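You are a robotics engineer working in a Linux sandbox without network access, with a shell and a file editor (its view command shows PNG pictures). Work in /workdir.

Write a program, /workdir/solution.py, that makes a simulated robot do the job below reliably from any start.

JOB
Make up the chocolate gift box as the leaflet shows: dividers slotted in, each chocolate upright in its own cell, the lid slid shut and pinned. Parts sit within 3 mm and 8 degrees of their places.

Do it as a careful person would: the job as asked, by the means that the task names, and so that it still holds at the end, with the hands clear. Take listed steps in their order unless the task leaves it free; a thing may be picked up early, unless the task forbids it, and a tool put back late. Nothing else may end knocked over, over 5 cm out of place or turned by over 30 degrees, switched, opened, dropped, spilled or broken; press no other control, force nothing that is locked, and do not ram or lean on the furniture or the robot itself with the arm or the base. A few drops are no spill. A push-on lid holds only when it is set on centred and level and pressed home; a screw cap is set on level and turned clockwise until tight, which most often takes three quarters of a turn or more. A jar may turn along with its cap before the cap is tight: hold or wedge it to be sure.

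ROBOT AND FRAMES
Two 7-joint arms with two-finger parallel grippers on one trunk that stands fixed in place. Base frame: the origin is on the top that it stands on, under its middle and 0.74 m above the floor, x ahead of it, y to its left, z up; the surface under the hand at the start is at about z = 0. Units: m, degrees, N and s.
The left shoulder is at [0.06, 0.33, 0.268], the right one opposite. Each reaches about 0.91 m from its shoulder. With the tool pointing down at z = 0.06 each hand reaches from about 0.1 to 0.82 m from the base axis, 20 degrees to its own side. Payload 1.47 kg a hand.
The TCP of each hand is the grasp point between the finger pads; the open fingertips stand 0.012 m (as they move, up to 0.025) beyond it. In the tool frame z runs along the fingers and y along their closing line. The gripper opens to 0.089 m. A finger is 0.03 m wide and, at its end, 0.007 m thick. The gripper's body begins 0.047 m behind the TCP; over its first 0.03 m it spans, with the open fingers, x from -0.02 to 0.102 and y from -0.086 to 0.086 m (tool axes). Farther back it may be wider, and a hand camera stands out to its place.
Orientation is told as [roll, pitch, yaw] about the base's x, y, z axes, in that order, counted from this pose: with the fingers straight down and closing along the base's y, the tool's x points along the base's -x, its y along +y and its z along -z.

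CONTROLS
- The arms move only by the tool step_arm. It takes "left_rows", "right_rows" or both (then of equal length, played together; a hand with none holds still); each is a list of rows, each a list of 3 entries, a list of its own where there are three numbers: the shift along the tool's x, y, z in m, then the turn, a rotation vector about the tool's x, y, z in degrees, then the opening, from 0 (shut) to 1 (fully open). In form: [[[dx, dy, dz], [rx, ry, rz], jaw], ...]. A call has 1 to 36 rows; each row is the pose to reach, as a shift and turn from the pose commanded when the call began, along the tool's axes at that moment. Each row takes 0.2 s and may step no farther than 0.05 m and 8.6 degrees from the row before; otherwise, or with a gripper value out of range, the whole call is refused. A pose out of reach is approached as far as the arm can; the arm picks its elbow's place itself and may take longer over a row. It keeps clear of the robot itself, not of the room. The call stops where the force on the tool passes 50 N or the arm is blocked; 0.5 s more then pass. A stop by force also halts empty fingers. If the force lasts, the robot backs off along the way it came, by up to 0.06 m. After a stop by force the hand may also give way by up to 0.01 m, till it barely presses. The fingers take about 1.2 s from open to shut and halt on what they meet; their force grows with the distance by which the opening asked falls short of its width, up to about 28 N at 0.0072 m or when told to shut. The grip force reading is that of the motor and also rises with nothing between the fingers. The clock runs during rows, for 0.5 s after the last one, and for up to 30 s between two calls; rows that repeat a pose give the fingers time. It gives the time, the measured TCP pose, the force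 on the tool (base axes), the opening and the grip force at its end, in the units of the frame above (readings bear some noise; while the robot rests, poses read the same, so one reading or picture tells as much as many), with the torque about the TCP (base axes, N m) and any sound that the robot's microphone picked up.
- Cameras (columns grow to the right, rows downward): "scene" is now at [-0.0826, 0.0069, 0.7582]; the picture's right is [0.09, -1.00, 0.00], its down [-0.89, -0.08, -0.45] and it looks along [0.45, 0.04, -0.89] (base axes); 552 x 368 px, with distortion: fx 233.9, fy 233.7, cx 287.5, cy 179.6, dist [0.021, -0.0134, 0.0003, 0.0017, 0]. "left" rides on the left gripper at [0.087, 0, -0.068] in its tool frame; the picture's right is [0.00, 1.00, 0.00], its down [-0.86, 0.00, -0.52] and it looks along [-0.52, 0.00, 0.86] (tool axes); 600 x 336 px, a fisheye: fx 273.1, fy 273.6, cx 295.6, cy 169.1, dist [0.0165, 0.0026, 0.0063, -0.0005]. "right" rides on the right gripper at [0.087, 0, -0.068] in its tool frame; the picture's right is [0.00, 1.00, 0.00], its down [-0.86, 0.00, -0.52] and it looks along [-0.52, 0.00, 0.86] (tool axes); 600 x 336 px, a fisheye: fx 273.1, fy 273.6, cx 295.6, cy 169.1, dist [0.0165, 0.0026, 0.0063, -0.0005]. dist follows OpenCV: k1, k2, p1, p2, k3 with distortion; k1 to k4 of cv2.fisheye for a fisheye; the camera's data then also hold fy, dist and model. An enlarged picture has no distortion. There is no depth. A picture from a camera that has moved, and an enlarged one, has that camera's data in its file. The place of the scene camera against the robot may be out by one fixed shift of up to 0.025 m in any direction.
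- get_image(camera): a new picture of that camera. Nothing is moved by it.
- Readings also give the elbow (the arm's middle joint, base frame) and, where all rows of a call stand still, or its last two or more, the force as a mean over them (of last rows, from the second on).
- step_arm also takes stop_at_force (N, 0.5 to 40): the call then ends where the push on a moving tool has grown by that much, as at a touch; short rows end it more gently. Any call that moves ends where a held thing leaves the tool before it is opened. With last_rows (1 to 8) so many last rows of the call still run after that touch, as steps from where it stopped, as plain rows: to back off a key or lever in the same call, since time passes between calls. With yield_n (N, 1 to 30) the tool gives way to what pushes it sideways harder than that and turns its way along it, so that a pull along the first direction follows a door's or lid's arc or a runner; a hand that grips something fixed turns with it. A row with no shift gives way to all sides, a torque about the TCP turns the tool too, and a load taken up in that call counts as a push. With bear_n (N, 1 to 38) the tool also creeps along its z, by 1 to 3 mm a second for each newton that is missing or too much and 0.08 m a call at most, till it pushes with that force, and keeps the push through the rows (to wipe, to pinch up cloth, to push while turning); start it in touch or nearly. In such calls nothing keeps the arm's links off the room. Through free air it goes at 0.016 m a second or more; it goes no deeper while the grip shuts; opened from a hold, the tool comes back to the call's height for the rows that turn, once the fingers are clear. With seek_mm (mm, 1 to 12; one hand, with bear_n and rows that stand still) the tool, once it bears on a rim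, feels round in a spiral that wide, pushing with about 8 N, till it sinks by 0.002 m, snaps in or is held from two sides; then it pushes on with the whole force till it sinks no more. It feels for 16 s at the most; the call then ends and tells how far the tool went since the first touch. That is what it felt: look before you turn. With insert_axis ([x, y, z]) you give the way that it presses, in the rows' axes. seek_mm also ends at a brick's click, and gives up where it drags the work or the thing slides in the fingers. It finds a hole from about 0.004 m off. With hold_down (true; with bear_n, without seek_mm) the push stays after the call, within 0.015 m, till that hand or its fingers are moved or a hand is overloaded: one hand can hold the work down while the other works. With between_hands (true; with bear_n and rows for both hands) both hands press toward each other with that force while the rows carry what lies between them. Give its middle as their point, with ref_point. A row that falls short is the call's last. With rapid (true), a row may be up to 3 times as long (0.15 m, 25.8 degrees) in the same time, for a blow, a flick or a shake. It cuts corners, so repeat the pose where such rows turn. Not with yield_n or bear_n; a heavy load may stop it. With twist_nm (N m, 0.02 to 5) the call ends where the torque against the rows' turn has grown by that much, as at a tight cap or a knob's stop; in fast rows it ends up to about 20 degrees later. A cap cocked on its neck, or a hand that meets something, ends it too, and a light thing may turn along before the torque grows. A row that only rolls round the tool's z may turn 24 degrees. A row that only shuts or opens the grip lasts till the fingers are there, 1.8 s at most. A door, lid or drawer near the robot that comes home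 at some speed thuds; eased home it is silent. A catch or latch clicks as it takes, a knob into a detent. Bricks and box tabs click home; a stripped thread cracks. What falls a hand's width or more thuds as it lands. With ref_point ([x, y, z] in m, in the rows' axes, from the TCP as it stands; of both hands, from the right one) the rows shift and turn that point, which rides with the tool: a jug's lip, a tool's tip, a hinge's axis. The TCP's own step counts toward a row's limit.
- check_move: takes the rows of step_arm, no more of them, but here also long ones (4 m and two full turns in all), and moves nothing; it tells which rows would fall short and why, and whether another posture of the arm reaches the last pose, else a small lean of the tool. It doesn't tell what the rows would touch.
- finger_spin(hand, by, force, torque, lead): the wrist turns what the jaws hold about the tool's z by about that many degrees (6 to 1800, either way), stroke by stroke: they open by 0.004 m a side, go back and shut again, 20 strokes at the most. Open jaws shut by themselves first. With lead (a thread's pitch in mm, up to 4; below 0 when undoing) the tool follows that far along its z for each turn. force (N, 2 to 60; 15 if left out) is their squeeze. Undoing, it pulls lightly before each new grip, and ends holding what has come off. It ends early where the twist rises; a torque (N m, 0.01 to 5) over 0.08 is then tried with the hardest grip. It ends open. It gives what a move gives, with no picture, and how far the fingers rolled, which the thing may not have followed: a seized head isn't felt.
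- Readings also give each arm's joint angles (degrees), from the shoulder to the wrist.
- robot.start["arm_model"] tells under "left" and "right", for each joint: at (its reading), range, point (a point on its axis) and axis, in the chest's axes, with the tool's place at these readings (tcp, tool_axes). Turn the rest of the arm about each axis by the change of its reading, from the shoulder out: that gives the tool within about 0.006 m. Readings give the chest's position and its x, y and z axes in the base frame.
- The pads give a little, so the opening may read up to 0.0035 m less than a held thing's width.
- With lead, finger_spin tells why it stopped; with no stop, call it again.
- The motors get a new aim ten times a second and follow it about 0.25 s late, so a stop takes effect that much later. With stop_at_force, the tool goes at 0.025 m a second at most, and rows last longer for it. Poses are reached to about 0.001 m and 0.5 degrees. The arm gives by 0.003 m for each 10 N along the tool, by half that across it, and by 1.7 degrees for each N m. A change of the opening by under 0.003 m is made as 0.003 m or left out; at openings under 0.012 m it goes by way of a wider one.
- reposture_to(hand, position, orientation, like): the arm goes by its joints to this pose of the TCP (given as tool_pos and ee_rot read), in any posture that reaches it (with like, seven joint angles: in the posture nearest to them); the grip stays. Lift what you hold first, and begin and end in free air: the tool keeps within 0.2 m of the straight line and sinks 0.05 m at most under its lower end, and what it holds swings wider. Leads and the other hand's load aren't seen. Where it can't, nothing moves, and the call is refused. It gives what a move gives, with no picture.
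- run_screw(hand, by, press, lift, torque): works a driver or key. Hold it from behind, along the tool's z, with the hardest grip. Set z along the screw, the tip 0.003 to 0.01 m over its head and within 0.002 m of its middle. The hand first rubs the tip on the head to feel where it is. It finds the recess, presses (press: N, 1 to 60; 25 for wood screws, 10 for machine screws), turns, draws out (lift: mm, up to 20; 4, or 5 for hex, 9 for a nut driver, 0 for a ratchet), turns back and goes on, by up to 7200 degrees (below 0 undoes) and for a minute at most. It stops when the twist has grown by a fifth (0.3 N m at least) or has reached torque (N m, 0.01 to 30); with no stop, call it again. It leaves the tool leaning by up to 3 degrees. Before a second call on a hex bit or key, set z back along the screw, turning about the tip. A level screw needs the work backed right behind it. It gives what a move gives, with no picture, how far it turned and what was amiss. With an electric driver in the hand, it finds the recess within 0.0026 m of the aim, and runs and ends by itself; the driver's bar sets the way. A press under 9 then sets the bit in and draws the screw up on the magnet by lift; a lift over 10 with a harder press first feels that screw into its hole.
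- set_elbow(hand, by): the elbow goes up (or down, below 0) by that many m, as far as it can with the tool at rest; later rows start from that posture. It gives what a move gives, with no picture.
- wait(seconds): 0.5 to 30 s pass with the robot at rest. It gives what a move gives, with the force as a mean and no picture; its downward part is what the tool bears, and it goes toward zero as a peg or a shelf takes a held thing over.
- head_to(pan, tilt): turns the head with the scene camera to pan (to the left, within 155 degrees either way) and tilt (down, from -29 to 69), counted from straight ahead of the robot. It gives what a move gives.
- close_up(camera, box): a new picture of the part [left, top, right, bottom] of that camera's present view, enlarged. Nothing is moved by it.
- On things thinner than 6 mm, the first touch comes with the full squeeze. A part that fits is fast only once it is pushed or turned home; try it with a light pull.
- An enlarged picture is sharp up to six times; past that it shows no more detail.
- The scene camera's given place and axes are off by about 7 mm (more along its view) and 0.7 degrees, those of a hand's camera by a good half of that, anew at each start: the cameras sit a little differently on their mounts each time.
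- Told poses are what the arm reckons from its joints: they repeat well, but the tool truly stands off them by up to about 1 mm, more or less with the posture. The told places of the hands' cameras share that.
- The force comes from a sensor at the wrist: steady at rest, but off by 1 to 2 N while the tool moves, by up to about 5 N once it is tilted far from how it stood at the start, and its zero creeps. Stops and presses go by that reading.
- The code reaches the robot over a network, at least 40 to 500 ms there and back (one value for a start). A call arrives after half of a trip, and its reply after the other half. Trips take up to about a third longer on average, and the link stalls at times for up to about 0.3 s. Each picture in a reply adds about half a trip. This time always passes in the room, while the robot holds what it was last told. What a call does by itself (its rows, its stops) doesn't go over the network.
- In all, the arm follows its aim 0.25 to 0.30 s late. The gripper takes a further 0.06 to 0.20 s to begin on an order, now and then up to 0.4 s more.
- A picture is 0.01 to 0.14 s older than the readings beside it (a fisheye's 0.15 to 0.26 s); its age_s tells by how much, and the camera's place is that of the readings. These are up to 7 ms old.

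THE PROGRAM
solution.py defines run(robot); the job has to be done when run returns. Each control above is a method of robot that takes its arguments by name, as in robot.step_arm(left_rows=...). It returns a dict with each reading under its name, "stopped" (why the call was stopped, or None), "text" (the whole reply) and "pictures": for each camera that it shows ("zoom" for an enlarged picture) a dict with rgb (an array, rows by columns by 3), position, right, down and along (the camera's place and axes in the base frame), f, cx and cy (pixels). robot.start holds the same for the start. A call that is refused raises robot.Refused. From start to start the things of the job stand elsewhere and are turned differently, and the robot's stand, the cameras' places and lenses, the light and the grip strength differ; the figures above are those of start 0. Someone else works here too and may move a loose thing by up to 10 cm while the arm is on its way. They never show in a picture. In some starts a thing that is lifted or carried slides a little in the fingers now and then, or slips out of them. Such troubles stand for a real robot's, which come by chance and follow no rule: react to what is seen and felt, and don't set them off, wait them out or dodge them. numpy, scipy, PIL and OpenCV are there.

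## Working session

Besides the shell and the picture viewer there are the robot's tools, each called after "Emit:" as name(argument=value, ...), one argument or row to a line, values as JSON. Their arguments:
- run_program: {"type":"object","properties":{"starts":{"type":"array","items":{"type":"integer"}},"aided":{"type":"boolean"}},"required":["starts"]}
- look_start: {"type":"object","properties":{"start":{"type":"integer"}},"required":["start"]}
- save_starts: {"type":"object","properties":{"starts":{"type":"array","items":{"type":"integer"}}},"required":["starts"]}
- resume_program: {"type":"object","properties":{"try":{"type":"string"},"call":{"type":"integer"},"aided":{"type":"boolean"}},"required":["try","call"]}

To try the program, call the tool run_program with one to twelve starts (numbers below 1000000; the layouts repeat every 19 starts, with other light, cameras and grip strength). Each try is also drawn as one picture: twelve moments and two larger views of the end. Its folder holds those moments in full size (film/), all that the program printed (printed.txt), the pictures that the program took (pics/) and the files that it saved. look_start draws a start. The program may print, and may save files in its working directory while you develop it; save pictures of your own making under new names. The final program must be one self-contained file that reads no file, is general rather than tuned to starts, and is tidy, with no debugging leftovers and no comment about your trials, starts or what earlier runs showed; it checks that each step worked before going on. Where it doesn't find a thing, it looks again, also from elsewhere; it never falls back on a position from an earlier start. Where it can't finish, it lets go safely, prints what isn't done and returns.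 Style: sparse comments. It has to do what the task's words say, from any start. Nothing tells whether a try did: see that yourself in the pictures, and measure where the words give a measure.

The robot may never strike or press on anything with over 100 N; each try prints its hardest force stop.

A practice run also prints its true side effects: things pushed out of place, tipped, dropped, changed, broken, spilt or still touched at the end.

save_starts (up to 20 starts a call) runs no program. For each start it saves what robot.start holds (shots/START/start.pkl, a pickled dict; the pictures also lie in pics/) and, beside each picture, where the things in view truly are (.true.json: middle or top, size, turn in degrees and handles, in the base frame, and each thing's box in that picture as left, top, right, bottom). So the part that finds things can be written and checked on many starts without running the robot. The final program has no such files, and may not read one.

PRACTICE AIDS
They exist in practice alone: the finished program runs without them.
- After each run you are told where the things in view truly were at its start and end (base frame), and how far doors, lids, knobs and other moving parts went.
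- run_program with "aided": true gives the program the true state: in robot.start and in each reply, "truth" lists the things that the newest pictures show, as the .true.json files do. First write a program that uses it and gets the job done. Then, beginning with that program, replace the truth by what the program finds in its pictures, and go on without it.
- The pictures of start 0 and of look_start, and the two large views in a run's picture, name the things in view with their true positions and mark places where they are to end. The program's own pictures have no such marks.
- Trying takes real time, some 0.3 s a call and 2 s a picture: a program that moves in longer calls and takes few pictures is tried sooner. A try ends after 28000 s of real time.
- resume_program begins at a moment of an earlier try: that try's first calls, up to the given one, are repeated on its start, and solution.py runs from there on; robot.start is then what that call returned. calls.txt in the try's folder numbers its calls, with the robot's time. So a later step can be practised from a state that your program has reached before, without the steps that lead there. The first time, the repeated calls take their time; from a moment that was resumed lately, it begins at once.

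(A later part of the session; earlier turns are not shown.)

```bash
cd /workdir && sed -n 1,300p src/70_job.py
```

```text
# ---------------------------------------------------------------- the job

# The fingertips stay above the dividers, at this height.
TIP_LEVEL = 25.9 * MM


def turns_of(T, step):
    return np.array([T @ flat_pose(0, 0, yaw) for yaw in range(0, 360, step)])


def finger_ends(poses, gap):
    points = hand_points(round(gap, 3))[0]
    return carried(poses, points[points[:, 2] > 0])


def wall_clearance(poses, gap):
    """How far the fingers stay from the box at these tool poses in its frame."""
    return BOX.shape.distance(finger_ends(poses, gap)).min(1)


def rail_grips():
    grips = Grips((0, 0, 43.7 * MM), 6.85 * MM, (0, 180), depths=(5,))
    grips.poses = np.concatenate([flat_pose(*rail) @ grips.poses for rail in ((0, 0.072, 0), (0, -0.072, 0), (-0.0766, 0, 90))])
    grips.costs = np.zeros(len(grips.poses))
    return grips


def righting_grips(thing):
    """Grips by which a chocolate can be stood up, then any."""
    grips = Grips(-3 * MM * Z, 2 * thing.shape.radius, range(0, 360, 15), range(-180, 180, 5), (0, -5, 5, -9, 9), (4, 7))
    lean = np.clip(grips.lean, -35, 60)
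    fall = (15 + grips.aside * np.sign(lean)) * np.sin(np.radians(abs(lean))) + grips.depth * np.cos(np.radians(lean)) - 8
    grips.costs = abs(grips.lean - lean) / 5 + np.maximum(fall, 0) / 3 + abs(grips.aside) / 10 + abs(lean) / 60 - grips.depth / 6
    yield grips
    yield from plain_grips(thing)


MIDDLE_GRIPS = Grips((0, 0, 0), 3 * MM, (0, 180), range(-30, 31, 10), (0,), (1.3, 0, -2, -4, -6))
MIDDLE_GRIPS.costs = abs(MIDDLE_GRIPS.lean) / 3 - MIDDLE_GRIPS.depth


def off_middle(grips):
    """How far from a divider's middle the fingertips are in these grips."""
    return abs(grips[..., 0, 3] + fingertip(0) * grips[..., 0, 2])


def fallen_grips(divider):
    """Grips from above all along a divider: best in the middle if it stands upright, else near an end."""
    roll = 90 * round(roll_of(divider.T) / 90)
    width, depths = (19.7 * MM, (1.3, 0.4, -0.5, -1.3)) if roll % 180 else (3 * MM, (1.3, -2, -5))
    grips, points = Grips((0, 0, 0), width, (0, 180), range(-40, 41, 10), (0, -15, 15), depths), grid(range(-72, 73, 8))
    grips.poses = np.concatenate([pose(point, rot(-roll * X)) @ grips.poses for point in points])
    out = off_middle(grips.poses) / MM
    grips.costs = np.tile(abs(grips.lean) / 4 - grips.depth, len(points))
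    grips.costs += np.where(out > 44, abs(out - 56) / 8, 12) if roll else np.where(out < 4, 0, 12 + out / 20)
    return grips


class Job(Handler):
    def __init__(self, robot):
        super().__init__(robot)
        self.done, self.attempt, self.ready = {}, 0, False
        # The last two come of pictures that show too little to work with.
        self.troubles = Setback, robot.Refused, ValueError, cv2.error

    def lacking(self):
        return [kind for k, (kind, _) in enumerate(STEPS) if k not in self.done]

    def surplus(self, kind):
        return len(self.room.all(kind)) - self.lacking().count(kind)

    def contents(self):
        return [Thing(BAR if kind is LID else kind, self.box.T @ place) for kind, place in self.done.values()]

    def loose(self, kind):
        """The thing of this kind that lies most freely, or another one after two attempts."""
        things = sorted(self.room.all(kind), key=lambda t: sum(self.room.headroom(t.middle[None], r, [t])[0] < 0 for r in (0.02, 0.03, 0.04)))
        if not things:
            raise Setback(f"no {kind.name} is to be seen")
        return things[self.attempt // 2 % len(things)]

    def look_twice(self):
        """Looks closely where the survey shows too many of a kind, and behind the large things if it shows too few."""
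        surplus = {kind: self.surplus(kind) for kind in SMALL}
        doubtful = [kind for kind in SMALL if surplus[kind] > 0] + [BOX, RACK, HOLDER, LID, SLAB] * (min(surplus.values()) < 0)
        for thing in self.room.all(*doubtful):
            with contextlib.suppress(NoWay):
                self.views.append(self.look_down_on(thing, 0.08 if thing.kind in SMALL else 0.18))
        if doubtful:
            note("LOOK TWICE", {k.name: v for k, v in surplus.items() if v})
            self.take_stock()

    def free_hands(self):
        for hand in self.hands:
            if hand.T[2, 3] < 0.09:
                self.lift(hand)
        for hand in self.hands:
            if hand.load and hand.load.kind is LID:
                self.put_back(hand)
            elif hand.load:
                self.set_down(hand)

    def get_ready(self):
        """Frees the hands and finds everything anew."""
        self.free_hands()
        if self.left.table_tint is None:
            self.find_table()
        self.survey()
        for hand in (self.left, self.right):
            if not hand.calibrated:
                self.calibrate(hand)
                self.take_stock()
        self.look_twice()
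        self.with_either_hand(self.box, self.find_box)
        self.room.things += [thing for thing in self.contents() if thing.kind is BAR]
        self.ready = True
        for kind in SMALL:
            if self.done and self.surplus(kind) < 0:
                self.clear_box(kind)

    def make_room(self):
        """Draws the box aside if the hands cannot get at all its cells or the lid's way into it is not free."""
        room, box = self.room, self.box
        way = np.concatenate([LID.shape.points + by for by in grid((80, 155), zs=[LEDGE / MM])])

        def roomy(T, spare):
            apart = min(norm((T[:3, 3] - hand.chain.shoulder)[:2]) for hand in self.hands)
            return apart > 0.245 + spare and room.headroom(apply(T, way), spare, room.all(BOX, *SMALL)).min() > 0

        def unhindered(T):
            return room.headroom(carried(np.array(between(box.T, T, 0.01)), BOX.shape.points) + 5 * MM * Z, 3 * MM, [box]).min() > 0

        if roomy(box.T, 10 * MM):
            return
        moves = sorted(itertools.product(range(-100, 101, 5), range(-100, 101, 5), range(-12, 13, 4)), key=lambda m: norm(np.multiply(m, (1, 1, 4))))
        places = (box.T @ flat_pose(x * MM, y * MM, yaw) for x, y, yaw in moves)
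        place = next((T for T in places if roomy(T, 18 * MM) and unhindered(T)), None)
        if place is not None:
            with contextlib.suppress(NoWay):
                self.drag(box, rail_grips(), place, 7 * MM)
                self.with_either_hand(box, self.find_box)

    def sight_load(self, hand, views, spread, **how):
        """Measures the held thing and the box in the same pictures; returns the thing."""
        held = Thing(hand.load.kind, hand.T @ hand.load.T)
        self.refit(views, held, spread, screens_of([self.box]), **how)
        self.refit(views, self.box, screens=screens_of([held, *self.contents()][held.kind is LID:]))
        hand.load.T = inv(hand.T) @ held.T
        check(held)
        return held

    # Dividers

    def read_rack(self):
        """Notes which dividers stand in the rack's slots; returns the picture of it."""
        rack = self.loose(RACK)
        view = self.look_down_on(rack, 0.13)
        rack.T = self.spot([view], RACK, range(0, 180, 5), rack.middle)[0].T
        self.refit([view], rack, ON_TABLE)
        self.room.forget(self.room.all(RACK_FULL, *DIVIDERS))
        self.room.things += filter(None, (divider_in(view, rack.T @ slot) for slot in SLOTS))
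        note("slot ", [t.kind.name for t in self.room.all(*DIVIDERS)])
        return view

    def fallen_divider(self, kind, rack_view):
        """Finds a divider that is neither in the rack nor in its place."""
        room, hand, rack = self.room, rack_view.hand, self.loose(RACK)
        known = room.all(BOX, RACK, HOLDER, LEAFLET, *DIVIDERS) + [Thing(BAR, lid.T) for lid in room.all(LID)] + self.contents()

        def from_beside(T, radius, distance, turn):
            return self.look(hand, T[:3, 3], radius, distance, (30, 20), lambda _, side: abs(wrap(side - heading(T[:3, 0]) - turn)) / 15)

        T, _ = find_stray([*self.views, rack_view, from_beside(rack.T, 0.2, 0.32, 90 * (-1) ** self.attempt)], kind, known)
        hand = self.hands_for(T[:3, 3])[0]
        views = [self.look(hand, T[:3, 3], 0.12, 0.25, (0, 10)), *(from_beside(T, 0.12, 0.25, turn) for turn in (90, -90))]
        T, share = find_stray(views, kind, known)
        note("FALLEN", mm(T)[:3], "roll %.0f share %.2f" % (roll_of(T), share))
        if share < 0.55:
            raise Setback(f"the {kind.name} is nowhere to be seen")
        # The fingers will set a slight roll right; and the survey may have taken bits of it for small things.
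        divider = Thing(kind, T @ pose(axes=rot(-np.clip(wrap(roll_of(T), 90), -15, 15) * X)))
        room.forget(thing for thing in room.all(*SMALL) if norm((apply(T, grid(range(-65, 66, 5))) - thing.middle)[:, :2]).min() < 15 * MM)
        room.things.append(divider)
        check(divider)
        return divider

    def take_fallen(self, divider):
        grips = fallen_grips(divider)
        upright, flat = abs(roll_of(divider.T)) < 45, grips.width > 5 * MM
        hand, grip = self.approach(divider, grips, (7 if flat else 14) * MM)
        self.grasp(hand, divider, grip @ pose(flat * MM * Z), grips.width, 4.5 * MM)
        if upright and off_middle(grip) < 4 * MM:
            return hand
        if not upright and off_middle(grip) > 44 * MM:
            return self.hand_over(hand, MIDDLE_GRIPS.poses[MIDDLE_GRIPS.costs.argmin()])
        raise Setback(f"the {divider.kind.name} has to be taken anew where there is more room")

    def take_divider(self, kind, places):
        view = self.read_rack()
        if self.surplus(kind) < 0 and (self.attempt < 3 or not self.room.all(kind)):
            return self.take_fallen(self.fallen_divider(kind, view))
        divider = self.room.all(kind)[self.attempt // 2 % len(self.room.all(kind))]
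        hand, grip = self.approach(divider, MIDDLE_GRIPS, 17 * MM, [self.box.T @ places])
        view = hand.picture(np.array([0, -0.2, 1]), 25)
        self.refit([view], divider, STANDING, screens_of(self.room.all(RACK)), 1.5 * MM, grid(range(-2, 3)))
        self.grasp(hand, divider, grip, MIDDLE_GRIPS.width, MIDDLE_GRIPS.width)
        return hand

    def slot_divider(self, kind, place):
        places = turns_of(place, 180)
        hand = self.take_divider(kind, places)
        place = places[self.reach(hand, self.box.T @ places @ inv(hand.load.T), above=0.065)]
        hand.rest()

        def sight(end_in_view=True):
            view = hand.picture(np.array([0, -0.03, 1]), 33)
            held = Thing(kind, fit_edges([view], kind.shape, hand.T @ hand.load.T, PINCHED, MM)[0])
            if end_in_view and norm(slide := slide_of(view, held)) > 1.8 * MM:
                note("  SLIDE", slide[0] * 1e3)
                hand.load.T = inv(hand.T) @ held.T @ pose(slide)
            held = self.sight_load(hand, [view], PINCHED, reach=MM, shifts=grid((0, -1, 1), zs=(0, -2, -4)) if end_in_view else grid())
            note("  rel", mm(inv(self.box.T @ place) @ held.T))
            return moved_with(hand.T, held.T, self.box.T @ place)

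        hand.move(shifted(sight(), 0.048 * Z), step=0.004, stop_at_force=3)
        goal = sight()
        for k in range(8):
            left = hand.T[2, 3] - goal[2, 3]
            if k % 2:
                here = hand.T
                hand.move(*[turned(shifted(here, (0.7 + 0.15 * k) * MM * toward(a) - MM * Z), 0.3 * math.sin(a / 35) * Z, here[:3, 3])
                            for a in range(0, 720, 45)], here)
                goal = shifted(here, -left * Z)
            else:
                left += 2 * MM * (k > 0)
                hand.move(shifted(goal, left * Z))
            heights = np.r_[np.arange(left, min(left - 4 * MM, 0.029), -MM), np.arange(min(left - 4 * MM, 0.029), -4 * MM, -1.5 * MM)]
            hand.move(*[shifted(goal, h * Z) for h in heights], stop_at_force=3)
            note("down", k, "left %.1f" % ((hand.T[2, 3] - goal[2, 3]) / MM))
            if hand.T[2, 3] - goal[2, 3] < min(3 + 3 * k, 12) * MM:
                self.let_go(hand, 8 * MM)
                return hand
            goal = sight(hand.T[2, 3] - goal[2, 3] > 0.028)
        raise Setback(f"the {kind.name} does not go into its slots")

    def seat_divider(self, hand, divider, place):
        """Presses down on the half of a divider that stands higher."""
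        top = max(apply(divider.T, grid((-45, 45), zs=(9.85,))), key=lambda point: point[2])
        self.push(hand, top + 5 * MM * Z, (0.022 - top[2] - 5 * MM) * Z, heading(divider.T[:3, 0]) + np.array([0, 180]), 8)

    # Chocolates

    def tightness(self, poses, gap, ample):
        """A cost for how near the fingers come to the walls and the packed chocolates, at these tool poses in the box's frame."""
        clearances = [wall_clearance(poses, gap)]
        clearances += [kind.shape.distance(finger_ends(inv(place) @ poses, gap)).min(1) for kind, place in self.done.values() if kind in HOLDS]
        return np.where(clearances[0] > 0.3 * MM, np.maximum(0, ample - np.array(clearances)).sum(0) / MM, np.inf)

    def cell_poses(self, place, held, width):
        """Tool poses in the box's frame for letting a chocolate go above its place, and their costs."""
        poses = turns_of(shifted(place, 11.5 * MM * Z), 5) @ inv(held)
        poses[:, 2, 3] = np.maximum(poses[:, 2, 3], TIP_LEVEL + fingertip(width))
        return poses, self.tightness(poses, width + 2 * MM, 5 * MM)

    def packing_grips(self, thing, place):
        """For each hand, the grips by which it can put a chocolate straight into its cell."""
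        shape, z = thing.shape, HOLDS[thing.kind] - WAIST
        width = 2 * max(np.interp(z, shape.z, shape.r), shape.r[shape.z > z].max())
        for hand in self.hands_for(thing.middle) * (thing.tilt < 35):
            grips = Grips(z * Z, width, range(0, 360, 10), (0,), (0, -3, 3, -7, 7, -10, 10))
            grips.hand = hand
            for k, aside in enumerate(grips.aside[:7]):
                poses, costs = self.cell_poses(place, inv(grips.poses[k]), width)
                fine = np.isfinite(costs)
                reached = np.isfinite(self.postures(hand, self.box.T @ poses[fine])[:, 0])
                grips.costs[grips.aside == aside] = abs(aside) / 4 + min(costs[fine][reached], default=np.inf)
            yield grips

    def pack_chocolate(self, kind, place):
        steady = math.degrees(math.atan2(kind.shape.r[0], WAIST)) - 12
        hand = self.take_upright(self.loose(kind), lambda thing: self.packing_grips(thing, place), righting_grips,
                                 lambda tilt: tilt / 5 if tilt < steady else 12 + abs(tilt - 100) / 10)
        poses, costs = self.cell_poses(place, hand.load.T, hand.opening)
        goal = poses[self.reach(hand, self.box.T @ poses, costs, HOVER)]
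        hand.rest()
        self.sight_load(hand, [hand.picture(np.array([0, 0.05, 1]), 33)], (2 * MM, 2 * MM, 0.7 * MM, 2, 2, 0.01))
        miss = (place - goal @ hand.load.T)[:3, 3] * (1, 1, 0) + MISPLACE()
        goals = np.array([shifted(goal, share * miss) for share in np.linspace(1, 0, 6)])
        goal = goals[np.minimum(wall_clearance(goals, hand.opening + 2 * MM), 0.3 * MM).argmax()]
        note("  miss", miss * 1e3, "clear", wall_clearance(goal[None], hand.opening + 2 * MM) * 1e3)
        left = self.lower(hand, self.box.T @ goal, 0.035, 2)
        note("  left", round(left * 1e3, 1), mm(inv(self.box.T @ place) @ hand.T @ hand.load.T)[:3])
        if left > 5 * MM:
            raise Setback(f"the {kind.name} does not go into its cell")
        self.let_go(hand, 2 * MM)
        return hand

    def centre_chocolate(self, hand, thing, place):
        """Pinches a chocolate's top and draws it to the middle of its cell."""
        z = TIP_LEVEL - place[2, 3]
```

```bash
cd /workdir && sed -n 300,600p src/70_job.py
```

```text
        z = TIP_LEVEL - place[2, 3]
        grips = Grips(z * Z, 2 * np.interp(z, thing.shape.z, thing.shape.r), range(0, 360, 15), (0,), range(-12, 13, 2))
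        miss = (inv(self.box.T) @ thing.T - place)[:3, 3] * (1, 1, 0)
        poses, gap = shifted(place, miss) @ grips.poses, grips.width + 3 * MM
        costs = self.tightness(poses, gap, 2 * MM) + self.tightness(place @ grips.poses, gap, 2 * MM) + (grips.aside / 8) ** 2
        k = self.reach(hand, self.box.T @ poses, costs - 2 * abs(poses[:, :3, 1] @ unit(miss)), HOVER, gap)
        if self.lower(hand, self.box.T @ poses[k], 0.025, 2) < 3 * MM:
            hand.jaws(grips.width - 6 * MM, dwell=3)
            note("pinch", thing.kind.name, grips.aside[k], miss @ poses[k][:3, :3] * 1e3, round(grips.width, 4), hand.opening, hand.squeeze, hand.force)
            hand.move(self.box.T @ place @ grips.poses[k], step=MM)
            note("  drawn", hand.opening, hand.squeeze, hand.force)
            hand.jaws(gap, dwell=3)
        self.lift(hand)

    # Lid and pin

    def take_lid(self, place):
        self.room.forget(self.room.all(RACK_FULL))
        lid = self.loose(LID)
        view = self.look_down_on(lid, 0.14)
        lid.T = self.spot([view], LID, range(0, 360, 4), lid.middle)[0].T
        along = heading(lid.T[:3, 1])
        views = [view, self.look(view.hand, lid.middle, 0.12, 0.25, (30, 20), lambda _, side: abs(wrap(side - along, 180)) / 15)]
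        # One that has been dropped may lean on something.
        lid.T, _ = best_of(fit_edges(views, LID.shape, lid.T @ turned(np.eye(4), pitch * Y, (PIN_X, 0, 0.015)), (3 * MM, 3 * MM, 3 * MM, 1, 3, 2))
                           for pitch in range(-8, 33, 4))
        note("LID", mm(lid.T), round(_, 2))
        if lid.tilt < 1.5:
            lid.T = flat_pose(*lid.T[:2, 3], heading(lid.T[:3, 0]))
        self.refit(views, lid, ON_TABLE)
        check(lid)
        grips = Grips((PIN_X, 0, 4 * MM), 11.1 * MM, (90, 270), range(-30, 31, 5), (0,), np.arange(0, -8, -1.3))
        grips.costs = abs(grips.lean) / 3 - grips.depth + np.where(15 * np.sin(np.radians(abs(grips.lean))) + grips.depth < 0.1, 0, np.inf)
        hand, grip = self.approach(lid, grips, 14 * MM, [[self.box.T @ shifted(place, by)] for by in grid((0, 152), zs=(0, 30))])
        self.refit([hand.picture(np.array([0, -0.1, 1]), 33)], lid, STANDING)
        self.grasp(hand, lid, grip, grips.width, grips.width)
        return hand

    def slide_lid(self, kind, place):
        """Sets the lid's front edge on the ledge in the mouth of the grooves and pushes it home."""
        hand = self.take_lid(place)
        load = hand.load

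        def at(out, up=0, dip=0, aside=0):
            lid = shifted(place, np.array([out, aside, up]) * MM)
            return self.box.T @ turned(lid, -dip * Y, apply(lid, -0.0755 * X)) @ inv(load.T)

        def sight():
            views = [hand.picture_of(apply(hand.T @ load.T, x * X), 0.09) for x in (0.05, -0.09)]
            self.sight_load(hand, views, (MM, MM, MM, 0.5, 1, 0.5), shifts=grid(ys=(0, -4, 4), zs=(0, -4)))

        self.reach(hand, [at(149, 0, 2)], above=0.03)
        hand.rest()
        for aside in (0, 1.2, -1.2, 2.4, -2.4):
            sight()
            hand.move(at(149, 9, 2, aside), step=0.005)
            if self.lower(hand, at(149, -1, 2, aside), force=2) < 3.5 * MM:
                break
            hand.move(at(149, 9, 2, aside))
        else:
            raise Setback("the lid does not come down on its ledge")
        way = [(140, -0.5, 2), (125, 0, 1), (100,), (80,), (60,)]
        for k, stage in enumerate(way):
            before = self.box.middle
            stuck = hand.move(at(*stage), step=0.004, stop_at_force=8)
            view = hand.picture_of(apply(self.box.T, (0.04, 0, 0.04)), 0.09)
            self.refit([view], self.box, screens=screens_of([Thing(BAR, hand.T @ load.T), *self.contents()]),
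                       shifts=grid(range(-24, 1, 4)), least=0)
            note("lid", stage[0], hand.force, mm(inv(self.box.T @ place) @ hand.T @ load.T))
            if stuck or norm(self.box.middle - before) > 6 * MM:
                hand.move(*[at(*stage) for stage in way[k::-1]], at(155, 0, 2), step=0.005, stop_at_force=15)
                raise Setback("the lid sticks in its grooves")
        # Loose between the fingers, the lid finds its own height.
        hand.load = None
        hand.jaws(hand.opening + 5 * MM, dwell=3)
        hand.move(at(-4), step=0.004, stop_at_force=8)
        note("lid home", hand.force, hand.opening)
        self.let_go(hand, 6 * MM)
        self.room.things.append(Thing(BAR, self.box.T @ place))
        return hand

    def push_lid(self, hand, lid, place):
        out = offset(self.box.T @ place, lid.T)[0]
        self.push(hand, apply(lid.T, (0.091, 0, 0.012)), -(out + 6 * MM) * lid.T[:3, 0], heading(lid.T[:3, 1]) + np.array([0, 180]), 8)

    def pin_views(self, hand):
        """Pictures of the held pin; the other hand, if it can get there, sees best how it has pivoted between the fingers."""
        other, across, views = self.other(hand), heading(hand.T[:3, 1]), []
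        with contextlib.suppress(NoWay):
            views.append(self.look(other, apply(hand.T @ hand.load.T, -0.04 * Z), 0.09, 0.26, (65, 55),
                                   lambda _, side: abs(wrap(side - across, 180)) / 15))
        self.park(other)
        hand.rest()
        own = hand.picture(Z, 33)
        for view in views:
            view.screens += own.screens
            view.T = moved_with(view.T, *(fit_edges([each], BOX.shape, self.box.T, NEARLY)[0] for each in (view, own)))
        return [own, *views]

    def set_pin(self, kind, place):
        grips = Grips(-2 * MM * Z, 18 * MM, range(0, 360, 15), range(-35, 21, 5), (0, -4, 4, -7, 7, -10, 10), (3, 5))
        grips.costs = abs(grips.lean) / 30 + abs(grips.aside) / 5 - grips.depth / 3
        hand = self.take_upright(self.loose(PIN), lambda pin: [grips], plain_grips, lambda tilt: abs(tilt - 78) / 5)
        places = turns_of(shifted(place, 9 * MM * Z), 10)
        poses = self.box.T @ places @ inv(hand.load.T)
        place = places[self.reach(hand, poses, self.crowding(poses, hand.opening + 8 * MM), 0.04)]
        held = self.sight_load(hand, self.pin_views(hand), (2 * MM, 2 * MM, 0.7 * MM, 4, 4, 0.01))
        goal = moved_with(hand.T, held.T, self.box.T @ place)
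        for aside in grid((0, 2, -2)):
            trial = shifted(goal, rot(heading(goal[:3, 0]) * Z) @ aside)
            hand.move(shifted(trial, 0.028 * Z), step=0.01)
            left = self.lower(hand, trial, 0.03)
            note("pin left", round(left * 1e3, 1), hand.force)
            if left < 5 * MM:
                self.let_go(hand, 8 * MM)
                return hand
            hand.move(shifted(trial, 0.028 * Z), step=0.01)
        raise Setback("the pin does not go into its hole")

    def press_pin(self, hand, pin, place):
        self.push(hand, apply(pin.T, 0.012 * Z), (place[2, 3] - pin.T[2, 3] - 7 * MM) * Z, range(0, 360, 15), 8)

    # Things that have fallen into the box

    def box_views(self, hand, target, count):
        diagonal, views = heading(self.box.T[:3, 0]) + 45, []
        for _ in range(count):
            views.append(self.look(hand, target, 0.105, 0.22, (20, 12), lambda eye, side: abs(wrap(side - diagonal, 90)) / 10
                                   + max((40 * (0.15 - norm(eye - view.eye)) for view in views), default=0)))
        return views

    def stray_in_box(self, hand, kind):
        """A thing of this kind that lies in or on the box where it does not belong, or None."""
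        views = self.box_views(hand, self.box.middle, 4)
        self.refit(views, self.box, screens=screens_of(self.contents()), shifts=grid((0, -4, 4), (0, -4, 4)))
        places = grid(range(-78, 79, 2), range(-74, 75, 2), range(12, 56, 2) if LID in self.lacking() else range(46, 62, 2))
        T = find_among(views, kind, [self.box, *self.contents()], apply(self.box.T, places))
        if T is None:
            return None
        stray = Thing(kind, level(T))
        note("STRAY", kind.name, apply(inv(self.box.T), stray.middle) * 1e3, round(stray.tilt))
        check(stray)
        at_home = any(other is kind and norm(offset(self.box.T @ place, T)[:3]) < 0.014 for other, place in STEPS)
        return None if at_home and stray.tilt < 12 else stray

    def stroke(self, thing, way):
        """Draws a thing along with the shut fingers pressed on its top."""
        top = np.r_[thing.middle[:2], apply(thing.T, thing.shape.points)[:, 2].max()]
        poses = np.concatenate([Grips(top, 0, heading(self.box.T[:3, 0]) + np.array([0, 180])).poses @ pose(by)
                                for by in grid(range(-10, 11, 2), range(-4, 5, 2))])
        costs = self.crowding(poses, 0, [thing]) + norm(poses[:, :2, 3] - (top - way / 4)[:2]) / MM
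        hand, k = self.with_either_hand(thing, lambda hand: (hand, self.reach(hand, poses, costs, HOVER, 0)))
        left = self.lower(hand, shifted(poses[k], -4 * MM * Z), force=1.5)
        hand.move(shifted(hand.aim, way), step=0.002, bear_n=2)
        note("STROKE", way * 1e3, round(left * 1e3, 1), hand.force, (hand.T[2, 3] - poses[k][2, 3]) * 1e3)
        hand.aim = hand.T
        self.lift(hand)

    def work_loose(self, stray, packed):
        """Makes room for the fingers: takes out the short divider beside a stray thing, or draws the thing into the gap."""
        middle = apply(inv(self.box.T), stray.middle) * (1, 1, 0)
        filled = [place[:2, 3] for kind, place in self.done.values() if kind in HOLDS]
        gap = min(grid((-23.5, 23.5), (-44, 0, 44)),
                  key=lambda gap: norm((gap - middle) * (1, 3, 0)) + 0.03 * any(norm(gap[:2] - cell) < 0.03 for cell in filled))
        for k, divider in packed.items():
            if divider.kind is SHORT and STEPS[k][1][0, 3] * gap[0] > 0:
                grips = fallen_grips(divider)
                hand, grip = self.approach(divider, grips, 5 * MM)
                del self.done[k]
                self.ready = False
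                self.grasp(hand, divider, grip, grips.width, grips.width)
                self.set_down(hand)
                return
        self.stroke(stray, self.box.T[:3, :3] @ (gap - middle))

    def clear_box(self, kind):
        """If a thing of this kind has fallen into the box, puts it back on the table."""
        for _ in range(6):
            stray = self.with_either_hand(self.box, lambda hand: self.stray_in_box(hand, kind))
            if stray is None:
                return
            packed = {k: Thing(part, self.box.T @ place) for k, (part, place) in self.done.items()}
            self.room.things += [stray, *packed.values()]
            try:
                if hand := self.take_round(stray, plain_grips(stray, heading(self.box.T[:3, 0]) + np.arange(0, 360, 10))):
                    self.set_down(hand)
                    return
                self.work_loose(stray, packed)
            finally:
                self.room.forget([stray, *packed.values()])
        raise Setback(f"the {kind.name} cannot be got out of the box")

    # The steps

    def measure(self, hand, kind, place):
        """The part as it sits at its place in the box, or None if it is not there."""
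        views = self.box_views(hand, apply(self.box.T, place[:3, 3] * (0.5, 0.5, 1) + 0.04 * X * (kind is LID)), 2)
        part = Thing(BAR if kind is LID else kind, self.box.T @ place)
        self.refit(views, self.box, screens=screens_of([part, *self.contents()]), shifts=grid((0, -4, 4), (0, -4, 4)))
        part.T = self.box.T @ place
        if kind in DIVIDERS:
            spread, shifts = (0.5 * MM, 0.5 * MM, 2 * MM, 2, 3, 0.3), grid(zs=range(0, 21, 3))
        elif kind is LID:
            spread, shifts = (3 * MM, MM, 0.5 * MM, 0.3, 0.3, 0.3), grid(range(0, 61, 3))
        elif kind is PIN:
            spread, shifts = (MM, MM, 3 * MM, 2, 2, 0.01), grid(zs=range(0, 16, 3))
        else:
            spread, shifts = (3 * MM, 3 * MM, 0.3 * MM, 1, 1, 0.01), grid(range(-6, 7, 3), range(-6, 7, 3))
        least = 0.44 if kind in SMALL else 0.78 if kind is LID else 0.55
        with contextlib.suppress(Setback):
            self.refit(views, part, spread, screens_of([self.box, *self.contents()]), 2.5 * MM, shifts, least)
            note("CHECK", kind.name, mm(inv(self.box.T @ place) @ part.T))
            check(part)
            return part
        return None

    def settle(self, hand, kind, place):
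        """Tells whether the part is in the box, and nudges it to its place if it is a little off."""
        nudge = {LONG: self.seat_divider, SHORT: self.seat_divider, LID: self.push_lid, PIN: self.press_pin}.get(kind, self.centre_chocolate)
        for allowed in (1.8, 1.8, 2.2, 2.6, 3):
            part = self.measure(hand, kind, place)
            if part is None:
                return False
            ends = grid((-60, 60)) if kind in DIVIDERS else grid()
            if norm(apply(part.T, ends) - apply(self.box.T @ place, ends)).max() < allowed * MM:
                return True
            nudge(hand, part, place)
        raise Setback(f"the {kind.name} does not sit in its place")

    def add(self, kind, place, again):
        put_in = {LONG: self.slot_divider, SHORT: self.slot_divider, LID: self.slide_lid, PIN: self.set_pin}.get(kind, self.pack_chocolate)
        if (again or self.attempt) and self.settle(self.hands_for(self.box.middle)[self.attempt % 2], kind, place):
            return
        if kind is not PIN:
            self.make_room()
        if not self.settle(put_in(kind, place), kind, place):
            raise Setback(f"the {kind.name} is not to be seen in its place")

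    def take_step(self, k):
        """Gets a part into its place, or sees that it still is there; tells whether that worked."""
        again = self.done.pop(k, None)
        for self.attempt in range(8):
            try:
                note("STEP", STEPS[k][0].name, mm(STEPS[k][1])[:2], "again" * bool(again))
                if not self.ready:
                    self.get_ready()
                if not all(self.take_step(undone) for undone in range(k) if undone not in self.done):
                    break
                self.add(*STEPS[k], again)
            except self.troubles as setback:
                print(f"Setback with the {STEPS[k][0].name}: {setback}.")
                self.ready = False
            else:
                self.done[k] = STEPS[k]
                return True
        return False

    def work(self):
        # Before the lid goes on, the chocolates are looked over once more, from the corners inward.
        chocolates = sorted((k for k, (kind, _) in enumerate(STEPS) if kind in HOLDS), key=lambda k: -norm(STEPS[k][1][:2, 3]))
        *filling, lid, pin = range(len(STEPS))
        return all(self.take_step(k) for k in (*filling, *chocolates, lid, pin))

    def withdraw(self):
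        with contextlib.suppress(*self.troubles):
            self.free_hands()
        for hand in self.hands:
            with contextlib.suppress(*self.troubles):
                if hand.load:
                    self.lower(hand, shifted(hand.aim, -hand.aim[2, 3] * Z), 1.0)
                    self.let_go(hand, 10 * MM)
                self.park(hand)
```

```bash
cd /workdir && cat off.py tmp/l.py tmp/q.py vw.py lg.sh tl.sh sb.sh; ls runs | tail -12; df -h /workdir | tail -1
```

```text
from lib import *
import pickle,glob,time,sys
from truth import truth
np.set_printoptions(precision=2,suppress=True,linewidth=180)
class FH:
    def __init__(s): s.mount=np.eye(4); s.white=None; s.q=None; s.E=np.eye(4)
    def error(s,q): return s.E
def load(f,h):
    p,tool,tr=pickle.load(open(f,'rb'))[:3]; h.T=pose(*tool); h.opening=p.get('opening',.0888); v=View(h,p); v.rgb=p['rgb']; v.name=f.split('/')[-1][:-4]; v.truth=tr; return v
def draw(v,items,out=None):
    im=v.rgb[:,:,::-1].copy()
    for T,sh in items:
        P=apply(T,sh.points); P=P[v.sees(P,[(a,b.blocks) for a,b in items])]
        for p in v.project(P): cv2.circle(im,tuple(np.round(p*16).astype(int)),10,(0,255,0),-1,cv2.LINE_AA,4)
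    cv2.imwrite(out or f'/workdir/tmp/fit_{v.name}.png',im)
def mm(T): return offset(np.eye(4),T)*[1e3,1e3,1e3,1,1,1]
import lib
def note(*a): print(*a)
lib.note=note; lib.mm=mm
HANDS={}
def loadv(f,own=True):
    d=pickle.load(open(f,'rb')); h=FH() if own else HANDS.setdefault((f.rsplit('/',1)[0],d['side']),FH())
    h.T=d['tool']; h.opening=d['opening']; h.mount=d['mount']; h.table_tint=d['tint']; h.side=d['side']; T=d['told']; h.q=d.get('q'); h.E=d['T']@inv(T@h.mount) if 'T' in d else np.eye(4)
    rgb=cv2.imdecode(d['jpg'],1)[:,:,::-1]
    v=View(h,dict(rgb=rgb,position=T[:3,3],right=T[:3,0],down=T[:3,1],along=T[:3,2],f=d['f'],cx=d['centre'][0],cy=d['centre'][1]))
    v.tool=h.T; v.opening=h.opening; v.extra=d.get('extra'); v.pads=d.get('pads',np.eye(4)); v.rgb=rgb; v.name=f.split('/')[-1][:-4]; v.truth=d['truth']; v.tag=d['tag']; v.call=d['call']; v.file=f; return v
class Fake:
    class Refused(Exception): pass
    def __init__(s,n): s.start=pickle.load(open(f'/workdir/shots/{n}/start.pkl','rb'))
def world(run,first,last,n):
    """a Job with the room as the saved survey views first..last show it"""
    j=Job(Fake(n)); vs=[loadv(f'runs/{run}/v{k:03d}.pkl') for k in (1,3)]
    (_,j.room.low[1]),j.room.high=table_extent(vs,j.room)
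    j.views=[loadv(f'runs/{run}/v{k:03d}.pkl') for k in range(first,last+1)]
    o=lib.note; lib.note=lambda *a:0; j.take_stock(); lib.note=o
    for h in j.hands: h.q=j.parking(h); h.T=h.aim=h.chain.forward(h.q)[0][0]
    return j
def tags(run,word):
    return [int(f[-7:-4]) for f in sorted(glob.glob(f'runs/{run}/v*.pkl')) if word in pickle.load(open(f,'rb'))['tag']]
def dry(j):
    """makes the job's hands move without a robot"""
    for h in j.hands:
        def swing(goal,q,splits=3,h=h): h.q=q; h.T=h.aim=goal
        def move(*goals,h=h,**k):
            for g in goals:
                for T in between(h.aim,g,.02):
                    q,ok=h.chain.solve(T,h.q); h.q=q[0]; h.T=h.aim=T
        h.swing=swing; h.move=move; h.rest=lambda *a:0; h.can_reach=lambda g:True
        def jaws(gap,dwell=1,h=h): h.gap=h.opening=gap
        h.jaws=jaws
    return j
def first_world(run):
    t=tags(run,'overview'); return dry(world(run,t[0],t[3],int(run.split('start')[1])%19))
RUNS=['026_start%d'%s for s in (38,39,40,60,42,43,45,46,47,48,49,52)]+['021_start%d'%s for s in (6,12,13,15,16,17,18)]
KINDS={k.name:k for k in vars(lib).values() if isinstance(k,Kind)}
def layout(n):
    th,low,high=pickle.load(open('/workdir/tmp/worlds.pkl','rb'))[n]
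    j=dry(Job(Fake(n))); j.room.low,j.room.high=low,high; j.room.things=[Thing(KINDS[a],T) for a,T in th]; j.box=j.room.things[0]
    if j.box.T[1,0]>0: j.box.T=j.box.T@flat_pose(0,0,180)
    for h in j.hands: h.q=j.parking(h); h.T=h.aim=h.chain.tool_at(h.q)
    return j
from off import *
lib.note=lambda *a:print(a[1],end=' ')
def test(run,ks,kind,packed):
    views=[loadv(f'runs/{run}/v{k:03d}.pkl') for k in ks]; tr=views[-1].truth
    box=[t for t in tr if 'box' in t['name']][0]; B=Thing(BOX,flat_pose(*box['centre'][:2],box['yaw']))
    B.T=fit_edges(views,BOX.shape,B.T,NEARLY)[0]
    known=[B]+[Thing(STEPS[i][0],B.T@STEPS[i][1]) for i in packed]; t0=time.time()
    T,share=find_among(views,kind,known,apply(B.T,grid(range(-78,79,2),range(-74,75,2),range(16,52,2))))
    th=Thing(kind,T); u=min([t for t in tr if kind.name+' choc' in t['name']] or [box],key=lambda t:norm(t['centre']-th.middle))
    print(run,kind.name,'share %.2f'%share,apply(inv(B.T),th.middle)*1e3,'err',(u['centre']-th.middle)*1e3,'tilt',round(th.tilt),u['tilt'],'%.1fs'%(time.time()-t0),flush=True)
if __name__=='__main__':
  for run in ('032_start188','031_start117'):
    m=tags(run,'measure')
    for a in (-4,-8): test(run,m[a:][:4],STUMP,range(11))
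    test(run,m[-2:],STUMP,range(11))
  for run in ('026_start52','027_start70'):
    m=tags(run,'measure')
    for i in (4,6,7,8,9): test(run,m[18:22],STEPS[i][0],[k for k in range(11) if k!=i])
    print('none:')
    for kind in SMALL[1:]: test(run,m[16:20],kind,range(10))
from off import *
import re
n=0
for r in sorted(glob.glob('runs/03[1245]_*')):
    L=open(r+'/log.txt').read().split('\n'); stocks=[]
    for l in L:
        m=re.match(r' *(\d+) +\d+ (box|leaflet|rack|lid|slab|pin holder|moss|toadstool|acorn|pin|snowdrop|stump) ([0-9.]+) \[([^]]*)\]$',l)
        if m:
            if m[2]=='box': stocks.append([])
            stocks[-1].append((m[2],float(m[3]),np.array(m[4].split(),float),int(m[1])))
    calls=[float(l.split()[1]) for l in open(f'{r}/calls.txt') if 'close_up' in l]
    for s in stocks[2:]:
        n+=1; t=s[0][3]; k=max(i for i,c in enumerate(calls) if c<t+1); tr=[]
        for j in (range(max(k-12,0),k+1) if t>230 else range(0,8)): tr+=pickle.load(open(f'{r}/v{j:03d}.pkl','rb'))['truth'] or []
        P=np.array([u['centre'][:2] for u in tr if ('chocolate' in u['name'] and 'box' not in u['name']) or 'lock pin' in u['name']])*1e3
        out=[]
        for name,sc,p,_ in s[6:]:
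            if norm(P-p).min()>30:
                big=min([b for b in s[:6] if b[1]>.45],key=lambda b:norm(b[2][:2]-p)); loc=rot(-big[2][2]*Z)[:2,:2]@(p-big[2][:2])
                out.append(f'{name[:4]}{sc}({p[0]:.0f},{p[1]:.0f}){big[0]}[{loc[0]:.0f},{loc[1]:.0f}]')
        if out: print(r[5:].replace('start',''),t,len(out),*out[:2])
print(n)
# vw.py out cols size run n1 n2 ... : montage of saved views
import sys,pickle,cv2,numpy as np
out,cols,size,run=sys.argv[1],int(sys.argv[2]),int(sys.argv[3]),sys.argv[4]
ims=[]
for a in sys.argv[5:]:
    if not a.lstrip('-').isdigit(): run=a; continue
    import glob
    fs=sorted(glob.glob(f'runs/{run}/v*.pkl')); f=fs[int(a)] if int(a)<0 else f'runs/{run}/v{int(a):03d}.pkl'
    d=pickle.load(open(f,'rb')); i=cv2.imdecode(d['jpg'],1); i=cv2.resize(i,(size,size),interpolation=cv2.INTER_AREA if size<600 else cv2.INTER_CUBIC)
    cv2.putText(i,f[5:-4].replace('start',''),(4,14),0,.45,(0,255,255),1); ims.append(i)
rows=-(-len(ims)//cols); M=np.zeros((size*rows,size*cols,3),np.uint8)
for k,i in enumerate(ims): M[k//cols*size:(k//cols+1)*size,k%cols*size:(k%cols+1)*size]=i
cv2.imwrite(out,M)
#!/bin/bash
# lg.sh run [pattern] : log without the survey lines
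grep -vE "^ *[0-9]+ +[0-9]+ (box|leaflet|rack|lid|slab|pin holder|moss|toadstool|acorn|pin|snowdrop|stump) [0-9.]+ \[[^]]*\]$|box_in|slot " runs/$1/log.txt | grep -E "${2:-.}" | sed -E 's/^ *([0-9]+) +[0-9]+ /\1 /; s/  +/ /g' | cut -c1-${3:-170}
#!/bin/bash
# tl.sh run t1 t2 [width]: log between robot times
./lg.sh $1 . ${4:-150} | awk -v a=$2 -v b=$3 '$1>=a && $1<=b'
#!/bin/bash
# sb.sh 018 : setbacks of all starts of a run
for r in runs/$1_*; do echo "== ${r#runs/}"; ./lg.sh ${r#runs/} 'SETBACK|GAVE|CRASH|Error| end |TWICE' 110 | sed 's/SETBACK //' | uniq -c -f1 | sed -E 's/^ +1 //; s/^ +([0-9]+) /\1x /'; done
034_start211
034_start212
034_start213
034_start216
035_start0
035_start19
035_start25
035_start27
035_start31
035_start34
035_start36
035_start7
/dev/vda        252G   17G   65G  21% /
```

```bash
cd /workdir && grep -n -i "stump\|snowdrop\|among\|SETBACK\|LOOK" runs/035_start19/log.txt | tail -70 | cut -c1-170
```

```text
442:1911 1779 stump 0.88 [291. 454.]
443:1948 1801 LOOK TWICE {'stump': -1}
455:1948 1807 snowdrop 0.89 [217. -70.]
456:1948 1807 stump 0.86 [291. 454.]
459:1988 1843 among 0.57
460:1988 1843 STRAY stump [  0.01 -39.77  18.09] 94
461:1988 1843    true-est stump [ 0.59 -0.24 -0.1 ] tilt 94 94 
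467:2057 1892 among 0.62
468:2057 1892 STRAY stump [ -0.02 -39.72  17.81] 95
469:2057 1892    true-est stump [ 0.79 -0.31  0.2 ] tilt 94 95 
475:2128 1942 among 0.65
476:2128 1943 STRAY stump [  0.02 -39.71  17.8 ] 95
477:2128 1943    true-est stump [-0.21  0.2   0.22] tilt 94 95 
478:2148 1950 approach stump left 181.76401117560172 -15.0 5.0 5.0 cost 7.0
479:2148 1951 refit stump [-0.14  0.21  0.75  0.31  0.24 -0.  ] 0.81
480:2148 1951    true-est stump [0.6  0.46 0.22] tilt 94 95 
481:2155 1954 grasp stump 0.029 0.0281 16.1 [ 1.  -0.2  1.6]
495:2204 1993 snowdrop 0.87 [212. -70.]
496:2204 1993 stump 0.86 [292. 454.]
497:2204 1994 snowdrop 0.9 [210.  16.]
498:2265 2028 LOOK TWICE {'snowdrop': 1, 'stump': -1}
510:2265 2035 snowdrop 0.88 [212. -70.]
511:2265 2035 stump 0.85 [290. 454.]
512:2265 2036 snowdrop 0.44 [336. 572.]
513:2265 2036 stump 0.87 [210.  16.]
549:2454 2197 SETBACK the short divider is nowhere to be seen. 
562:2488 2225 stump 0.9 [291. 454.]
563:2488 2225 snowdrop 0.88 [213. -68.]
564:2488 2225 stump 0.86 [209.  16.]
571:2531 2265 SETBACK the left hand finds no free way. 
584:2560 2286 snowdrop 0.9 [215. -68.]
585:2560 2286 stump 0.88 [291. 454.]
586:2599 2312 LOOK TWICE {'stump': -1}
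598:2599 2317 snowdrop 0.88 [215. -70.]
599:2599 2318 stump 0.88 [291. 454.]
600:2599 2318 snowdrop 0.43 [425. 534.]
603:2638 2354 among 0.45
604:2638 2354 STRAY stump [-57.02 -52.01  37.78] 68
605:2638 2354    true-est stump [-104.89 -105.42  -25.72] tilt 180 68 
610:2705 2415 among 0.44
611:2705 2415 STRAY stump [-57.29 -54.35  35.94] 73
612:2705 2415    true-est stump [-102.73 -105.65  -24.11] tilt 180 73 
615:2755 2459 among 0.44
616:2755 2459 STRAY stump [-57.51 -52.27  37.35] 67
617:2755 2459    true-est stump [-104.73 -105.9   -25.15] tilt 180 67 
620:2806 2500 among 0.42
633:2843 2528 stump 0.89 [292. 454.]
634:2843 2529 snowdrop 0.87 [212. -70.]
635:2843 2529 snowdrop 0.9 [210.  16.]
636:2903 2573 LOOK TWICE {'snowdrop': 1, 'stump': -1}
648:2903 2580 snowdrop 0.88 [212. -70.]
649:2903 2580 stump 0.87 [290. 454.]
650:2903 2580 snowdrop 0.43 [326. 574.]
651:2903 2581 snowdrop 0.43 [288. 574.]
652:2903 2581 stump 0.87 [210.  16.]
687:3090 2748 SETBACK the short divider is nowhere to be seen. 
700:3127 2775 stump 0.89 [292. 454.]
701:3127 2775 snowdrop 0.88 [214. -68.]
702:3127 2776 stump 0.86 [210.  16.]
735:3283 2901 refit stump [ 1.39 -1.17 -0.04 -0.   -0.09  0.  ] 0.23
736:3299 2911 inspect stump [291.75 454.51  12.09] tilt 1 share 0.85 lead 0.58
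737:3307 2916 approach stump left 300.0 0.0 0.0 0.0 cost 0.0
738:3307 2917 refit stump [ 0.2  -0.51 -0.71  0.17  0.32 -0.  ] 0.88
739:3307 2917    true-est stump [ 0.27 -0.36 -0.09] tilt 0 0 
740:3314 2921 grasp stump 0.0275 0.0264 15.2 [ 0.9 -0.6  1.4]
741:3321 2927 refit stump [ 0.07 -1.01 -0.37  2.48  3.47 -0.  ] 0.79
743:3321 2928    true-est stump [0.31 0.01 0.29] tilt 0 5 
747:3342 2945 refit stump [ 0.37 -0.43 -0.17  0.07 -0.03 -0.  ] 0.62
748:3342 2945 CHECK stump [ 0.37 -0.43 -0.17  0.07 -0.03 -0.  ]
749:3342 2945    true-est stump [ 0.81 -0.42 -0.26] tilt 0 0 
```

```bash
cd /workdir && ./tl.sh 035_start19 2150 2640 130; cat vt.py; python3 vt.py 035_start19 2165 2600
```

```text
2155 grasp stump 0.029 0.0281 16.1 [ 1. -0.2 1.6]
2168 set down [220.46 20.18 17.72] tilt 130 drop 0.5
2172 STEP short divider [-23.5 0. ] 
2265 LOOK TWICE {'snowdrop': 1, 'stump': -1}
2288 refit rack [ 0.03 -0.03 -0.01 -0.02 -0. 0.34] 0.94
2298 stray [0.74, 0.49, 0.21, 0.12]
2335 stray [0.9, 0.63, 0.53, 0.38]
2335 FALLEN [280.02 579.92 10.01] roll 0 share 0.90
2335 true-est short divider [ 0.98 0.08 -0.01] tilt 0 0 dyaw 0.3
2347 approach short divider left 180.0 0.0 -15.0 1.3 cost -1.3
2354 grasp short divider 0.003 0.0027 25.4 [ 1.1 -0.5 1.7]
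2360 refit short divider [ 1.39 -0.21 -2.4 0.01 -0.13 -0.08] 1.0
2360 refit box [-0.14 -0.28 -0.37 -0.04 -0. 0. ] 0.89
2360 true-est short divider [ 1. -0.51 -1.03] tilt 0 0 dyaw 0.2
2360 rel [ 0.95 0.08 62.19 0.25 0.02 0.07]
2363 refit short divider [ 0.43 -0.07 0.11 0.01 0.11 -0.02] 1.0
2363 refit box [-0.16 -0.18 0.09 0.02 0.01 -0.01] 0.88
2363 true-est short divider [ 0.44 -0.52 -0.35] tilt 0 0 dyaw 0.2
2363 rel [ 0.16 0.23 47.41 0.16 0.01 0.06]
2370 stop step_arm 985 stopped in row 18 (left hand): touch
2370 down 0 left 32.2
2370 refit short divider [1.17 0.1 0.33 0.03 0.09 0.08] 1.0
2370 refit box [ 0.4 0.16 -0.02 0.02 0.05 -0.05] 0.92
2370 true-est short divider [ 1.95 -0.15 -1.48] tilt 0 0 dyaw 0.1
2370 rel [ 0.84 0.16 32.54 0.33 0.09 0.19]
2381 stop step_arm 988 stopped in row 25 (left hand): touch
2381 down 1 left 1.5
2399 refit box [ 0.07 1.34 -0.01 0.05 -0.07 0.26] 0.86
2399 refit short divider [-0. 0.08 0.39 0.24 -0. -0.05] 0.95
2399 CHECK short divider [-0. 0.08 0.39 0.24 -0. -0.05]
2399 true-est short divider [-0.06 -0.42 -0.28] tilt 0 0 dyaw 0.1
2399 STEP short divider [23.5 0. ] 
2412 refit rack [ 0.27 -0.07 -0.59 -0.02 0.02 0.32] 0.93
2417 stray [0.6, 0.37, 0.49, 0.36]
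2454 stray [0.46, 0.42, 0.53, 0.47]
2454 FALLEN [307.06 401.04 40.86] roll 97 share 0.53
2454 SETBACK the short divider is nowhere to be seen. 
2454 STEP short divider [23.5 0. ] 
2517 refit box [ 0.99 -0.04 -0.08 -0.07 0.1 0.03] 0.89
2517 refit short divider [-0.15 0.08 0.22 -0.63 2.06 0. ] 0.18
2525 refit rack [ 0.41 0.24 -0.68 -0.01 0.01 0.34] 0.94
2531 stray [0.39, 0.28, 0.5, 0.5]
2531 SETBACK the left hand finds no free way. 
2531 STEP short divider [23.5 0. ] 
2599 LOOK TWICE {'stump': -1}
2638 refit box [ 0.02 -0.04 -0.12 -0.01 0.04 0.02] 0.86
2638 among 0.45
2638 STRAY stump [-57.02 -52.01 37.78] 68
2638 true-est stump [-104.89 -105.42 -25.72] tilt 180 68 
# vt.py run t1 t2 : numbers of the views taken between two robot times
import sys,glob,pickle
run=sys.argv[1]; calls=[l.split() for l in open(f'runs/{run}/calls.txt') if 'close_up' in l]
print([(k,float(c[1])) for k,c in enumerate(calls) if float(sys.argv[2])<=float(c[1])<=float(sys.argv[3])])
[(193, 2184.4), (194, 2189.6), (195, 2200.1), (196, 2204.5), (197, 2216.2), (198, 2226.3), (199, 2230.5), (200, 2239.2), (201, 2244.0), (202, 2252.8), (203, 2265.1), (204, 2277.9), (205, 2288.8), (206, 2298.8), (207, 2321.4), (208, 2328.4), (209, 2335.7), (210, 2361.0), (211, 2363.8), (212, 2370.6), (213, 2391.6), (214, 2399.1), (215, 2411.9), (216, 2417.3), (217, 2437.7), (218, 2447.0), (219, 2454.2), (220, 2469.7), (221, 2475.2), (222, 2484.1), (223, 2488.3), (224, 2496.8), (225, 2509.6), (226, 2517.8), (227, 2525.9), (228, 2531.7), (229, 2543.3), (230, 2548.0), (231, 2556.5), (232, 2560.8), (233, 2570.6), (234, 2580.5), (235, 2585.5), (236, 2594.8), (237, 2599.5)]
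```

```bash
cd /workdir && python3 vw.py tmp/m.png 4 420 035_start19 229 230 231 232 233 234 235 236
```

```text
(no output)
```

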